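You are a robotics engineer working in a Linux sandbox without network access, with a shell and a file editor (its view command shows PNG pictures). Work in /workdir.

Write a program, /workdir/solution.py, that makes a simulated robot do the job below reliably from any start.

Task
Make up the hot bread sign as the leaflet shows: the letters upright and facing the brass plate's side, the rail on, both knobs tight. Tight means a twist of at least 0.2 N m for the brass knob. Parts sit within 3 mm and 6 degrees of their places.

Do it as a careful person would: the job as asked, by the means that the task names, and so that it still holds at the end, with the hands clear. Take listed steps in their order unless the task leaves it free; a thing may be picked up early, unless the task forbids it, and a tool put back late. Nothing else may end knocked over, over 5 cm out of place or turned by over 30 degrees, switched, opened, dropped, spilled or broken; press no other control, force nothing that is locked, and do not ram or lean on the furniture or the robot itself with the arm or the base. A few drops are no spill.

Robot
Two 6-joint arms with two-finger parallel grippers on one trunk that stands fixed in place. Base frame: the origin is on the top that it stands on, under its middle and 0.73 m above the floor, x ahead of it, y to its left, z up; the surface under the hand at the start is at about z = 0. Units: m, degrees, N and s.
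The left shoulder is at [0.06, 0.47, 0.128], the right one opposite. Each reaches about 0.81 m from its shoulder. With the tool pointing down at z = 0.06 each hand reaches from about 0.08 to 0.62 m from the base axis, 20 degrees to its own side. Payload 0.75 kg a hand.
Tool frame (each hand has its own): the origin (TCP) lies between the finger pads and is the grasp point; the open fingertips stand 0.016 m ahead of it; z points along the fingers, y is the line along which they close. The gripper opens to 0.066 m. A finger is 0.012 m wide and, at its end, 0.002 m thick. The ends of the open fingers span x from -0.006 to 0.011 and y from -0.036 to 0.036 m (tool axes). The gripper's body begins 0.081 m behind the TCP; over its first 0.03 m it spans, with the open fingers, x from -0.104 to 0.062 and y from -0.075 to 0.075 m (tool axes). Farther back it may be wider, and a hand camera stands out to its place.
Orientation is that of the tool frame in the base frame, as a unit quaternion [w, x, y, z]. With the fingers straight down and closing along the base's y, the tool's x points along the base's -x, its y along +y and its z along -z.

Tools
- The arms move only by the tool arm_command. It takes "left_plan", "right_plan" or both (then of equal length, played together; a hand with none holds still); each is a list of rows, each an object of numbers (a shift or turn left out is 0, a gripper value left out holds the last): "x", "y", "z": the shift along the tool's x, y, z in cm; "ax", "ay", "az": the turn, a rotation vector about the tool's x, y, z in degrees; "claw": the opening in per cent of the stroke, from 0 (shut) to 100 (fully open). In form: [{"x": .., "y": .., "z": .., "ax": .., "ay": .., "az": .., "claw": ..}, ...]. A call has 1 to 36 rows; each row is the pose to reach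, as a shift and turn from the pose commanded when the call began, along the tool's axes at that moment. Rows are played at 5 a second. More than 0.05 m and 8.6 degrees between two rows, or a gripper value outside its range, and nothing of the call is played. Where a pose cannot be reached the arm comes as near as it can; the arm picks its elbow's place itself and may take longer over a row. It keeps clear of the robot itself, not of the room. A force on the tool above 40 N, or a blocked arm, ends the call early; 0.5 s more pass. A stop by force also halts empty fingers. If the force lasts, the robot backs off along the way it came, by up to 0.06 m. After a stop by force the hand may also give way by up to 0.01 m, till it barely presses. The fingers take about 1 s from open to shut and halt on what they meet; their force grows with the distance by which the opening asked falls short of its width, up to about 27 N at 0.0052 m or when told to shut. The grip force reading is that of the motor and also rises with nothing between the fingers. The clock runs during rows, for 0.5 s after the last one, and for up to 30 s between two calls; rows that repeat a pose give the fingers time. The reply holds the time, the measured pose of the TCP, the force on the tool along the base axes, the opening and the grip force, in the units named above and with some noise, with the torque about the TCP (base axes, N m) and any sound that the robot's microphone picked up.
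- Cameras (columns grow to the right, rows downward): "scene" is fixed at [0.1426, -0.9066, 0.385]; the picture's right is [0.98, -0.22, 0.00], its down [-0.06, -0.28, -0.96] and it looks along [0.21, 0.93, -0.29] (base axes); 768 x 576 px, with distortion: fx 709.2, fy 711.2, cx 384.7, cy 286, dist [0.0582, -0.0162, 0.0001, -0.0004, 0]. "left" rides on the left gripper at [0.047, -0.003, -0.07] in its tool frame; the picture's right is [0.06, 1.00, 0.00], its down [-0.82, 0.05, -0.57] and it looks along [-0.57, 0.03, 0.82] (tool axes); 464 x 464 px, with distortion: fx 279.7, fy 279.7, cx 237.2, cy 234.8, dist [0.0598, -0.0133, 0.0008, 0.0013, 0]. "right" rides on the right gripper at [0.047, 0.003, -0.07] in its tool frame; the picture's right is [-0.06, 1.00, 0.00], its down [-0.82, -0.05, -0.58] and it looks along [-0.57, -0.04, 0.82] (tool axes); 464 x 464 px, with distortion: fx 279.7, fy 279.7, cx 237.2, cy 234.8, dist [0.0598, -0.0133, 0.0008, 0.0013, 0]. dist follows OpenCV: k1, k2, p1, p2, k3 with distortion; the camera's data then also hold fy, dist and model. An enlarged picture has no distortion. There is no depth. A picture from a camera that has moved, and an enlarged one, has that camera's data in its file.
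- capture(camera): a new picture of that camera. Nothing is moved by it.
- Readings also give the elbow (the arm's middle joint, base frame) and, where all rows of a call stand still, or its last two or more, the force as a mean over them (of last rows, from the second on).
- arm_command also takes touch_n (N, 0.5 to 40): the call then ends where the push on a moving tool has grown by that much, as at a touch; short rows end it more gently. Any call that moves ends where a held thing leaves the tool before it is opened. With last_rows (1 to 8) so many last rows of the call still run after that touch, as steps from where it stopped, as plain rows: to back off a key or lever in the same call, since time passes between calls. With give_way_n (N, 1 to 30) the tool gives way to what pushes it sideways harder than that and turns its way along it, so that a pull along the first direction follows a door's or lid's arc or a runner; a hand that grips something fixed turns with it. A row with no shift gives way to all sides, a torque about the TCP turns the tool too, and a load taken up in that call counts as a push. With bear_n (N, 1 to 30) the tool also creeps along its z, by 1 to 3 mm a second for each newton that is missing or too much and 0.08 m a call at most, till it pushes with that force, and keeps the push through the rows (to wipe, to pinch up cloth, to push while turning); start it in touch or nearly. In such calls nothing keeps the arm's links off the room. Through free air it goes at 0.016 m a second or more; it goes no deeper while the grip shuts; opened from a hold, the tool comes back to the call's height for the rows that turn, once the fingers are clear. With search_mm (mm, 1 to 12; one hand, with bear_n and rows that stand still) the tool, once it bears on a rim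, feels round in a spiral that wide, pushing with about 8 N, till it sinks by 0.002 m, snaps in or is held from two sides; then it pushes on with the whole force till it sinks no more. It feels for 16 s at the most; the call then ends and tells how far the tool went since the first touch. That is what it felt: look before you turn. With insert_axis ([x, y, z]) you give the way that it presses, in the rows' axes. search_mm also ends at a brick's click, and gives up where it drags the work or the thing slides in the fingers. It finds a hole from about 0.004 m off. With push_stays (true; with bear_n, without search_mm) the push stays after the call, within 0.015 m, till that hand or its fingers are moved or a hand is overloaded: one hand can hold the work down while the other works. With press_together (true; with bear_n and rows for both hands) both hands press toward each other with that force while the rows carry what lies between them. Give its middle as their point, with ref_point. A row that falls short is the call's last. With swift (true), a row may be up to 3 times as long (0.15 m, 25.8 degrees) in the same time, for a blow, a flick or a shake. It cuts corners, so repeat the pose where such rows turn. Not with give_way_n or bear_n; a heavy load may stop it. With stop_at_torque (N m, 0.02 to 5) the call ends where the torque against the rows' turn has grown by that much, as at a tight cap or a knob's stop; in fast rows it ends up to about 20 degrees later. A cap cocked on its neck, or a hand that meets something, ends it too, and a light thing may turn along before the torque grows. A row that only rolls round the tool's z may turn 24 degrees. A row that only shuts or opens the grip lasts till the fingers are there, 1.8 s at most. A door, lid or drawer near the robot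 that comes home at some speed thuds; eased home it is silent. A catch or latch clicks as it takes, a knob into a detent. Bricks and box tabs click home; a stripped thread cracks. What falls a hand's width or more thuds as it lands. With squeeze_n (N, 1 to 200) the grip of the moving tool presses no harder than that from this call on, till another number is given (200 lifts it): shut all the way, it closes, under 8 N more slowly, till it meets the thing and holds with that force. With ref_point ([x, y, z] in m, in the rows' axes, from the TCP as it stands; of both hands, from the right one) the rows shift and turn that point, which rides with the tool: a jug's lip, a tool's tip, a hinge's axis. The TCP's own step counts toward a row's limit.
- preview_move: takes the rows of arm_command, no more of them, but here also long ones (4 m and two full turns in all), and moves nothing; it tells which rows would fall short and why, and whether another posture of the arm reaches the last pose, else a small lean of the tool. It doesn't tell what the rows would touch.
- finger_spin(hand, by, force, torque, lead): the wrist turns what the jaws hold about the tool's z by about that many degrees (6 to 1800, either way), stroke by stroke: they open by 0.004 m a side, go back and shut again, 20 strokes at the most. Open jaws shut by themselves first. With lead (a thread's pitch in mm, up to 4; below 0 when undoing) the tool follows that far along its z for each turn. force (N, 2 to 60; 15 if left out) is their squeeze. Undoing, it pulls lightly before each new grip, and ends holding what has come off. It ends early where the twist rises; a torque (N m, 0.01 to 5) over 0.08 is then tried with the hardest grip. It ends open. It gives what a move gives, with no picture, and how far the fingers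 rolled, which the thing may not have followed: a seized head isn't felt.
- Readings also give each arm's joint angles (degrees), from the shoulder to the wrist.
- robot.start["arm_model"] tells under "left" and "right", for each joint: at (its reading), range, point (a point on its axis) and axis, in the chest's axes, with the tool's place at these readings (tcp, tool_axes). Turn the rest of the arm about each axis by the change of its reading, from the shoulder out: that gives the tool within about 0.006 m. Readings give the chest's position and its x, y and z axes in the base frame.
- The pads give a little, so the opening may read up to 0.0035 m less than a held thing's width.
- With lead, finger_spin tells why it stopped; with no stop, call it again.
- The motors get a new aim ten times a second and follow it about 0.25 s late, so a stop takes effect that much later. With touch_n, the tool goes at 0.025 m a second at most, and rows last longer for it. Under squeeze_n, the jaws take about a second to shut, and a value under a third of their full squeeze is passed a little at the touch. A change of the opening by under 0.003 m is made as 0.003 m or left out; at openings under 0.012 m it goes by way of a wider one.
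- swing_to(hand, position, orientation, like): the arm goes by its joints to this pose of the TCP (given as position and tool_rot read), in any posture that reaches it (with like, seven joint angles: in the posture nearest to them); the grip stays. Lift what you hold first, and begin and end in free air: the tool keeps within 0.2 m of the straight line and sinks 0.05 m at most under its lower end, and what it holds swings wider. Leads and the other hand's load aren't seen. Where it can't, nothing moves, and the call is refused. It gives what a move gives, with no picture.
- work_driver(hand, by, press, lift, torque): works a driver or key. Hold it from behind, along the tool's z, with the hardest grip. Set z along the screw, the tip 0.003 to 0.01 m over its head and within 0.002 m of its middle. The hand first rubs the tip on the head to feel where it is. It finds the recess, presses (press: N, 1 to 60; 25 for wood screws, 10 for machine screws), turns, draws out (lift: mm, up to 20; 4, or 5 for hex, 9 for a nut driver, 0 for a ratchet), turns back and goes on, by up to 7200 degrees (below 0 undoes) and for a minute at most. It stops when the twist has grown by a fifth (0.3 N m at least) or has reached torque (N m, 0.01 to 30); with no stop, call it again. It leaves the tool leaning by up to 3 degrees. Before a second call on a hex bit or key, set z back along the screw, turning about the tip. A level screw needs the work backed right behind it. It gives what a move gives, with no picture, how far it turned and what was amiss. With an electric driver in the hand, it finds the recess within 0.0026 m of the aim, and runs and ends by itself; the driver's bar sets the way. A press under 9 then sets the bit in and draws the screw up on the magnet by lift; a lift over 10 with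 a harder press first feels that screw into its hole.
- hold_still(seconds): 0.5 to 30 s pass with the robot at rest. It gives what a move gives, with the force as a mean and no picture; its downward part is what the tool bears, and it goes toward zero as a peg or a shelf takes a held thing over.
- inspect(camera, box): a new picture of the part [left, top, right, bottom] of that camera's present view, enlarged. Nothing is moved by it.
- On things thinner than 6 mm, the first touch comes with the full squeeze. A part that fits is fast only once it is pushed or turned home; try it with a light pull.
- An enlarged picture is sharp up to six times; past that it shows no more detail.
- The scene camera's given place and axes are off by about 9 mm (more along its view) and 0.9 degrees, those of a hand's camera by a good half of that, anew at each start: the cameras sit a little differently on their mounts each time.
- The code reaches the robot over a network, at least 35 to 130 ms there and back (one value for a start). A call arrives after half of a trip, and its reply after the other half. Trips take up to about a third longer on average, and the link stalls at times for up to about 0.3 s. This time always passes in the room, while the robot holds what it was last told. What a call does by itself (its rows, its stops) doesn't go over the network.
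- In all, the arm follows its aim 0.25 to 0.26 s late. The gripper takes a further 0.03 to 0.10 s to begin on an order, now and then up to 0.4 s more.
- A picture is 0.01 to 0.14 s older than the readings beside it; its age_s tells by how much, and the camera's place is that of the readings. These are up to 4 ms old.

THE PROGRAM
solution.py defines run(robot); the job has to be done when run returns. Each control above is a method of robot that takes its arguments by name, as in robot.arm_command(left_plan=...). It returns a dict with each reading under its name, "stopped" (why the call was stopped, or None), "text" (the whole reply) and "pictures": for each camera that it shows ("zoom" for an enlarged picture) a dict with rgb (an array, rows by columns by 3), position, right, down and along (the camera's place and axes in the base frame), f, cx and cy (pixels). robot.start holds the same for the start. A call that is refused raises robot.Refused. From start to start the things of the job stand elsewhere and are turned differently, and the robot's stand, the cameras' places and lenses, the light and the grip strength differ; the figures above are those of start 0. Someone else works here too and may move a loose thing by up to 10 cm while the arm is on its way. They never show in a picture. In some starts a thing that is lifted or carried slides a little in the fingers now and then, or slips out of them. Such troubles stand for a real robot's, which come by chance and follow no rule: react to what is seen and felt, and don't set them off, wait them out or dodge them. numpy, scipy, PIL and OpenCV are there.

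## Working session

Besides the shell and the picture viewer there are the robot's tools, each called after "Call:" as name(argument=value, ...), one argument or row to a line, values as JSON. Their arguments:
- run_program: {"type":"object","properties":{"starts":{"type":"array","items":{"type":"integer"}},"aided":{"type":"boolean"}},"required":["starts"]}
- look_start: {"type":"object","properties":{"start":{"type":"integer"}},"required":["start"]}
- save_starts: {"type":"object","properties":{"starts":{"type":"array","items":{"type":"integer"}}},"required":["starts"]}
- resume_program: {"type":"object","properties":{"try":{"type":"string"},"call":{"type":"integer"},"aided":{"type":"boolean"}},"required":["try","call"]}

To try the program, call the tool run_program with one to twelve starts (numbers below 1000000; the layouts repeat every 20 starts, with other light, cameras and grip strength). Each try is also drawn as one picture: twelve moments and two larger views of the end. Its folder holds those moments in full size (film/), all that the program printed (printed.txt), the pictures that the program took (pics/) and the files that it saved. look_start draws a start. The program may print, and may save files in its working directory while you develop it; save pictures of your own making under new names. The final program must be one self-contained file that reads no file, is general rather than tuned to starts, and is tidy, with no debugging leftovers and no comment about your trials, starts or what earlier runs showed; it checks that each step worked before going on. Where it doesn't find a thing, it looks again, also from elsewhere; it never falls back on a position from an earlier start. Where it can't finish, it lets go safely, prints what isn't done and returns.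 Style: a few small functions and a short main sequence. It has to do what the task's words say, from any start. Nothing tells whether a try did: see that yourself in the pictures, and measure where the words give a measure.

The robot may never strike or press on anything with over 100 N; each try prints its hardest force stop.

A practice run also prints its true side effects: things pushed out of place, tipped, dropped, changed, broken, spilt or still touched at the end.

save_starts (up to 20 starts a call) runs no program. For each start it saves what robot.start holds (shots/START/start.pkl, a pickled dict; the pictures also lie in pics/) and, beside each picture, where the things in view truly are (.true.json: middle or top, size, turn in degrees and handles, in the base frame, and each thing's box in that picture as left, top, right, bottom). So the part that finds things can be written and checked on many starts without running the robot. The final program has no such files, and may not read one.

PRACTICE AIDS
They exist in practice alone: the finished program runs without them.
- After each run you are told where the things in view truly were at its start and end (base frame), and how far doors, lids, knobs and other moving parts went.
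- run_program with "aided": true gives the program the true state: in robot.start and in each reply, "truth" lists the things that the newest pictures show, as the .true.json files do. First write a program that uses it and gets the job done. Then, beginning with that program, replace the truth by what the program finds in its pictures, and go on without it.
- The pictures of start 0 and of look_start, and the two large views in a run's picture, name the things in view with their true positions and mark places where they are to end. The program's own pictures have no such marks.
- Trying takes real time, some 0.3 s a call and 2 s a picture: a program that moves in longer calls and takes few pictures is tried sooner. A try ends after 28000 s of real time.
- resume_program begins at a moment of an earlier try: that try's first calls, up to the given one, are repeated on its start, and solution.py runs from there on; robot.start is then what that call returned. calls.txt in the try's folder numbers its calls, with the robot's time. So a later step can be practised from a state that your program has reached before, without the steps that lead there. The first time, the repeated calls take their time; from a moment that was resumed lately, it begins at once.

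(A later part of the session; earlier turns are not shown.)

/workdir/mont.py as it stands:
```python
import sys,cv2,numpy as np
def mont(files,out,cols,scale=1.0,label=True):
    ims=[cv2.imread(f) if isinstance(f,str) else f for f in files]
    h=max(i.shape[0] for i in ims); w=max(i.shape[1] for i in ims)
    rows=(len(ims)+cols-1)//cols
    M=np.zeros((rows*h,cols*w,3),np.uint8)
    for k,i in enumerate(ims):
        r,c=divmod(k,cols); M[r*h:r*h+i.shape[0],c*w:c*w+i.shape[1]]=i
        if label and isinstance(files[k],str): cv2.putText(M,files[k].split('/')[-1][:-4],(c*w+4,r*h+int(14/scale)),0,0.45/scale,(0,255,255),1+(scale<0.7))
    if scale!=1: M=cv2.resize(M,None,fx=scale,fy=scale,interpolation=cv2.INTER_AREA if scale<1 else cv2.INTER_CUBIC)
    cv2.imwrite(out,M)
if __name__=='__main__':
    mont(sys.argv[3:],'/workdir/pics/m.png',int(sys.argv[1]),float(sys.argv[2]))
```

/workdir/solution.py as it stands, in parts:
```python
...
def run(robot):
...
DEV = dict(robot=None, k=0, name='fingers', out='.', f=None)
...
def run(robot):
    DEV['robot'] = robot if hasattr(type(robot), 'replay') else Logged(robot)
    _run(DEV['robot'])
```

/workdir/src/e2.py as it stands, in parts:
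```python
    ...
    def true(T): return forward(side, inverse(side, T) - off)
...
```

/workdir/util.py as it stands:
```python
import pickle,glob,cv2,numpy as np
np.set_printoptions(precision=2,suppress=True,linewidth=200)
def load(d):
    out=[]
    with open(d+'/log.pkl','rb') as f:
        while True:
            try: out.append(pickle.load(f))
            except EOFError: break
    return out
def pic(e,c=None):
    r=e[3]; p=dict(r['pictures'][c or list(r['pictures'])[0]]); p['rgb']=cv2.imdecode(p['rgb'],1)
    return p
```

View /workdir/pics/m.png

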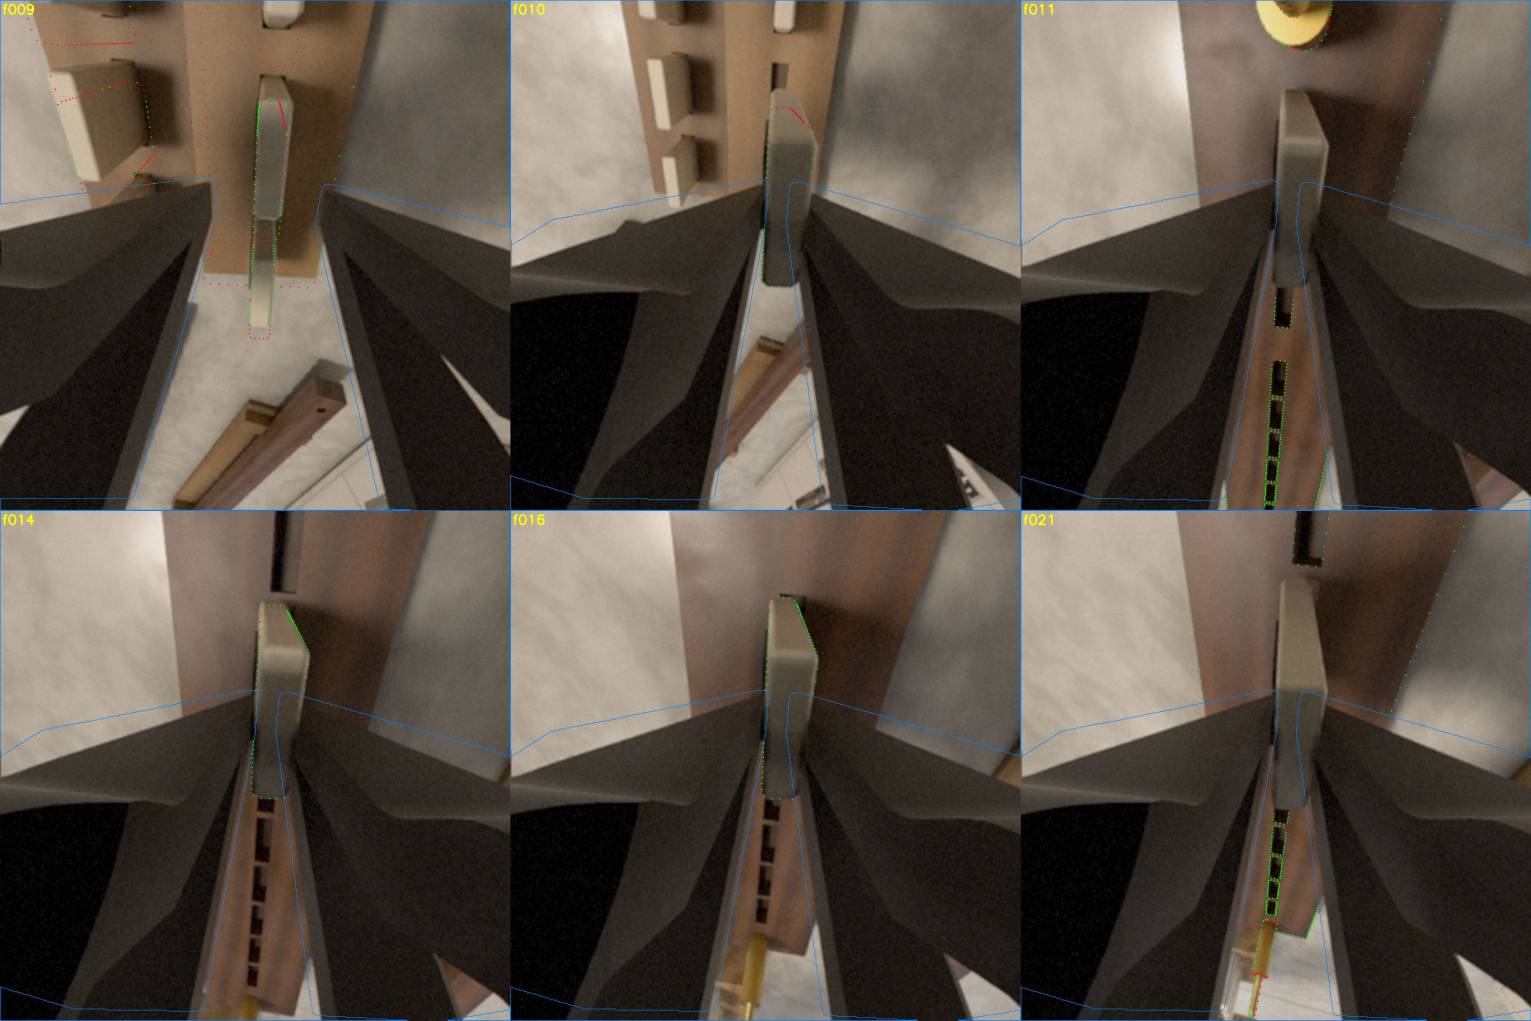

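```bash
cd /workdir && cat > replay.py <<'E'
import sys,os,shutil,importlib.util
from util import *
class Done(BaseException): pass
class Replay:
    replay=True
    class Refused(Exception): pass
    def __init__(s,d,last=10**9):
        s.L=[e for e in load(d) if e[3]]; s.i=0; s.n=0; s.start=s.get(0); s.last=last
    def get(s,i):
        e=s.L[i]; r=dict(e[3]); r['pictures']={c:pic(e,c) for c in r['pictures']}; s.n=e[0]; return r
    def note(s,*a,**k): pass
    def __getattr__(s,name):
        def call(**kw):
            if s.i+1>=len(s.L) or s.n>=s.last: raise Done
            if name=='capture':
                s.i+=1
                while s.L[s.i][1]!='capture':
                    s.i+=1
                    if s.i>=len(s.L): raise Done
                if s.L[s.i][2]!=kw: print('diverged at',s.n); raise Done
            elif s.L[s.i+1][1]!='capture': s.i+=1
            return s.get(s.i)
        return call
def module(path):
    sp=importlib.util.spec_from_file_location('sol',path); m=importlib.util.module_from_spec(sp); sp.loader.exec_module(m); return m
def go(m,d,last=10**9,out='/tmp/rp'):
    shutil.rmtree(out,ignore_errors=True); os.makedirs(out); m.DEV.update(out=out,f=None,k=0)
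    try: m.run(Replay(d,last))
    except Done: pass
if __name__=='__main__':
    go(module('/workdir/solution.py'),sys.argv[1],int(sys.argv[2]) if len(sys.argv)>2 else 10**9)
E
time python3 replay.py runs/010_start0 180; grep -E "rack" /tmp/rp/dev.txt | cut -c1-140; python3 mont.py 3 0.55 /tmp/rp/f{003,005,008,041,046,047}.jpg
```

```text
8 l sees rack #3 share 0.44 chi 1.5 d [ 3.6 -4.3 -0.7] [-0.1 -0.1  1. ] 0.0s -> [276.4 338.9  -0. ] [  0.   -0.  -66.4]
10 l MISSES rack #5 share 0.30 chi 0.9 d [0.3 0.3 0.4] [0.1 0.  0.1] 0.0s -> [277.  336.2  -0. ] [  0.   -0.  -66.5]
12 l MISSES rack #7 share 0.00 chi 0.0 d [0. 0. 0.] [-0.  0. -0.] 0.0s -> [276.8 334.7  -0. ] [  0.   -0.  -66.2]
14 l MISSES rack #8 share 0.34 chi 0.7 d [ 0.1 -0.6  0.4] [-0.  -0.   0.1] 0.0s -> [276.8 334.7  -0. ] [  0.   -0.  -66.2]
16 l MISSES rack #9 share 0.34 chi 1.5 d [ 0.4 -0.1  0.9] [-0.1 -0.   0.5] 0.0s -> [276.8 334.7  -0. ] [  0.   -0.  -66.2]
164 r sees rack #41 share 0.55 chi 1.7 d [2.2 6.5 0.1] [ 0.2 -0.1  0.8] 0.0s -> [ 263.7 -345.8    0. ] [  0.   -0.  -84.6]
166 r sees rack #43 share 0.82 chi 0.7 d [0.  0.1 0.3] [-0.1 -0.  -0.1] 0.0s -> [ 264.9 -346.6    0. ] [  0.    0.  -84.5]
168 r MISSES rack #45 share 0.00 chi 0.0 d [0. 0. 0.] [-0.  0. -0.] 0.0s -> [ 264.7 -346.2    0. ] [  0.    0.  -84.6]
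170 r sees rack #46 share 0.68 chi 1.1 d [ 0.2 -0.4 -0.1] [-0.1  0.  -0.2] 0.0s -> [ 264.5 -346.4    0. ] [  0.    0.  -84.6]
172 r sees rack #47 share 0.70 chi 1.1 d [-0.3 -0.3  0.1] [ 0.   0.  -0.1] 0.0s -> [ 264.5 -346.2    0. ] [  0.    0.  -84.7]
real	0m3.717s
user	0m3.701s
sys	0m0.234s
```

View /workdir/pics/m.png

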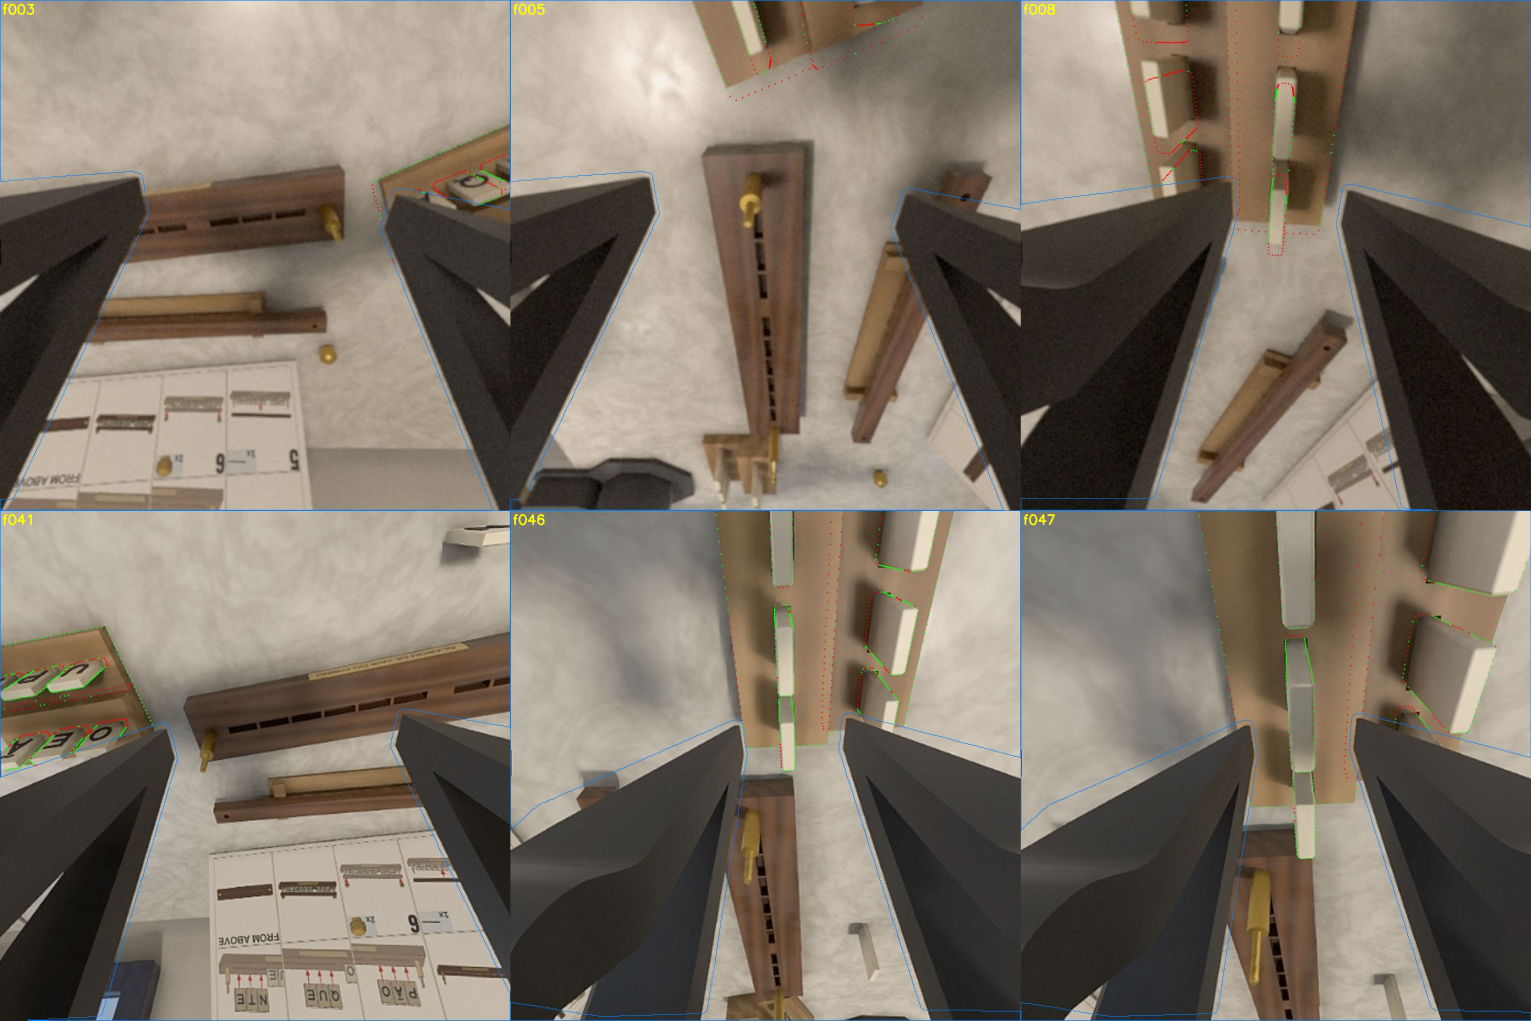

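```bash
cd /workdir && grep -E "sees tile4" runs/010_start0/dev.txt | awk '($1>118 && $1<162) || $1>280' | cut -c1-140; python3 - <<'E'
import pickle
r=pickle.load(open('shots/0/start.pkl','rb'))
m=r['arm_model']['left']
print(m if not isinstance(m,dict) else {k:(v if k!='joints' else [(j['range']) for j in v]) for k,v in m.items()})
import json,glob
for s in range(20):
    th={}
    for f in glob.glob(f'shots/{s}/pics/*.true.json'):
        for t in json.load(open(f))['things']: th[(t['name'],tuple(t['centre']))]=t
    o=[(k[0][:7],k[1][:2],t['yaw']) for k,t in th.items() if k[0] in('leaflet','rail rest')]
    if o: print(s,o)
E
python3 mont.py 3 0.55 runs/010_start0/f0{28,29,30}.jpg
```

```text
121 l sees tile4 #28 share 0.95 chi 1.2 d [-1.3  0.3 -0.3] [0.2 0.  1.2] 0.1s -> [160.   50.8  -0. ] [  0.    0.  -88.8]
123 l sees tile4 #29 share 0.70 chi 1.1 d [ 0.6 -0.6 -0. ] [-0.1 -0.  -0.1] 0.0s -> [159.9  50.5  -0. ] [  0.    0.  -88.8]
125 l sees tile4 #30 share 0.88 chi 0.9 d [ 0.2  0.3 -0.3] [ 0.  -0.  -0.1] 0.0s -> [159.9  50.4  -0. ] [  0.   -0.  -88.9]
134 l sees tile4 #31 share 0.63 chi 1.3 d [ 0.1  0.6 -1. ] [-0.   0.  -0.7] 0.1s -> [ 3.4  0.5 51.8] [ 180.    -0.1 -179.3]
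137 l sees tile4 #32 share 0.95 chi 0.7 d [ 0.3  0.1 -0. ] [ 0.2 -0.4 -0. ] 0.0s -> [ 3.1  0.6 51.9] [-179.9    0.3 -179.3]
141 l sees tile4 #33 share 0.91 chi 0.8 d [ 1.5  0.2 -0.2] [-0.  -0.  -0.4] 0.0s -> [160.2  49.   -0. ] [ -0.   -0.  -90.3]
143 l sees tile4 #34 share 0.72 chi 0.5 d [-0.2 -0.1 -0.1] [-0.  0.  0.] 0.0s -> [160.2  49.   -0. ] [ -0.   -0.  -90.3]
145 l sees tile4 #35 share 0.94 chi 1.3 d [ 0.1  0.5 -0.2] [-0.  -0.  -0.1] 0.0s -> [160.3  49.   -0. ] [ -0.   -0.  -90.4]
153 l sees tile4 #36 share 0.65 chi 1.7 d [-0.2  1.1 -1. ] [ 0.6  0.2 -0.6] 0.0s -> [ 2.9  1.  51.5] [-179.5   -0.1 -179.4]
156 l sees tile4 #37 share 0.98 chi 0.5 d [-0.1 -0.1  0.1] [-0.1 -0.1 -0.1] 0.0s -> [ 3.   0.9 51.4] [-179.6   -0.1 -179.3]
160 l sees tile4 #38 share 0.88 chi 0.6 d [-0.2 -1.2 -0.2] [-0.  -0.  -0.3] 0.0s -> [159.2  50.2  -0. ] [ -0.   -0.  -90.2]
283 r sees tile4 #66 share 0.95 chi 0.4 d [ 0.1 -0.2 -0.2] [ 0.   0.  -0.2] 0.0s -> [159.8 -50.1  -0. ] [  0.    0.  -90.2]
285 r sees tile4 #67 share 0.96 chi 0.7 d [-0.1 -0.2 -0. ] [-0.   0.   0.2] 0.0s -> [159.8 -50.1  -0. ] [  0.   0. -90.]
287 r sees tile4 #68 share 0.97 chi 0.8 d [-0.  -0.1 -0. ] [0.1 0.  0.1] 0.0s -> [159.7 -50.1  -0. ] [  0.    0.  -89.9]
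292 r sees tile4 #69 share 0.74 chi 0.8 d [-0.2 -0.3 -0.2] [-1.1 -0.2 -0.3] 0.0s -> [ 2.5  0.2 49.1] [178.8   0.2   0. ]
295 r sees tile4 #70 share 0.97 chi 0.7 d [ 0.1 -0.2  0.1] [-0.2  0.   0.1] 0.0s -> [ 2.6  0.4 49. ] [178.7   0.1  -0.1]
299 r sees tile4 #71 share 0.94 chi 0.5 d [-0.5  0.9 -0.1] [-0.  0. -0.] 0.0s -> [160.7 -49.6  -0. ] [ -0.   0. -90.]
301 r sees tile4 #72 share 0.95 chi 0.5 d [ 0.2 -0.2 -0. ] [-0. -0.  0.] 0.0s -> [160.6 -49.7  -0. ] [ -0.   0. -90.]
303 r sees tile4 #73 share 0.98 chi 0.5 d [-0.2  0.   0.1] [-0.  0.  0.] 0.0s -> [160.6 -49.6  -0. ] [ -0.   0. -90.]
310 r sees tile4 #74 share 0.75 chi 0.9 d [-0.4 -0.2 -0.3] [-1.3 -0.3 -0. ] 0.0s -> [ 2.9  0.4 50.8] [178.6   0.3   0.1]
313 r sees tile4 #75 share 0.97 chi 0.4 d [-0.  -0.1  0.1] [-0.1  0.2  0. ] 0.0s -> [ 2.9  0.5 50.7] [178.6   0.1   0.1]
317 r sees tile4 #76 share 0.99 chi 0.6 d [-0.2  0.9 -0. ] [-0.1  0.  -0.3] 0.0s -> [160.8 -49.8  -0. ] [ -0.    0.  -90.3]
{'at': [-22.06, 2.42, 0.0, 90.45, -0.05, 89.32, -22.05], 'range': [[-175.0, 175.0], [-104.0, 70.0], [0.0, 0.0], [2.0, 178.0], [-175.0, 175.0], [-105.0, 126.0], [-175.0, 175.0]], 'point': [[0.06, 0.47, -0.048], [0.06, 0.47, 0.0], [0.06, 0.47, 0.0], [0.1269, 0.4971, 0.2973], [0.312, 0.5721, 0.2872], [0.4046, 0.6096, 0.2822], [0.4008, 0.6082, 0.1775]], 'axis': [[0.0, 0.0, -1.0], [-0.3755, 0.9268, 0.0], [0.0, 0.0, 0.0], [-0.3755, 0.9268, 0.0], [-0.9256, -0.375, 0.0501], [-0.3755, 0.9268, 0.001], [0.0358, 0.0135, 0.9993]], 'slides': [False, False, False, False, False, False, False], 'tcp': [0.3975, 0.6069, 0.0826], 'tool_axes': [[-0.9994, -0.0007, 0.035], [-0.0012, 0.9999, -0.0134], [-0.035, -0.0135, -0.9993]]}
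2 [('rail re', (0.417, 0.07), -88.0), ('leaflet', (0.647, 0.063), -86.0)]
3 [('leaflet', (0.588, 0.193), -81.0)]
4 [('rail re', (0.421, 0.022), -89.0)]
5 [('rail re', (0.422, 0.028), -86.0)]
6 [('rail re', (0.429, -0.025), -87.0)]
7 [('rail re', (0.311, 0.1), -85.0)]
8 [('rail re', (0.376, 0.112), -97.0)]
11 [('rail re', (0.358, 0.122), -86.0), ('leaflet', (0.54, 0.02), -96.0)]
12 [('rail re', (0.38, 0.02), -90.0), ('leaflet', (0.532, 0.034), -91.0)]
13 [('rail re', (0.455, 0.0), -96.0)]
16 [('rail re', (0.419, 0.039), -93.0)]
17 [('rail re', (0.392, 0.076), -94.0), ('leaflet', (0.585, 0.078), -79.0)]
18 [('rail re', (0.38, 0.02), -90.0)]
19 [('rail re', (0.402, 0.06), -94.0)]
```

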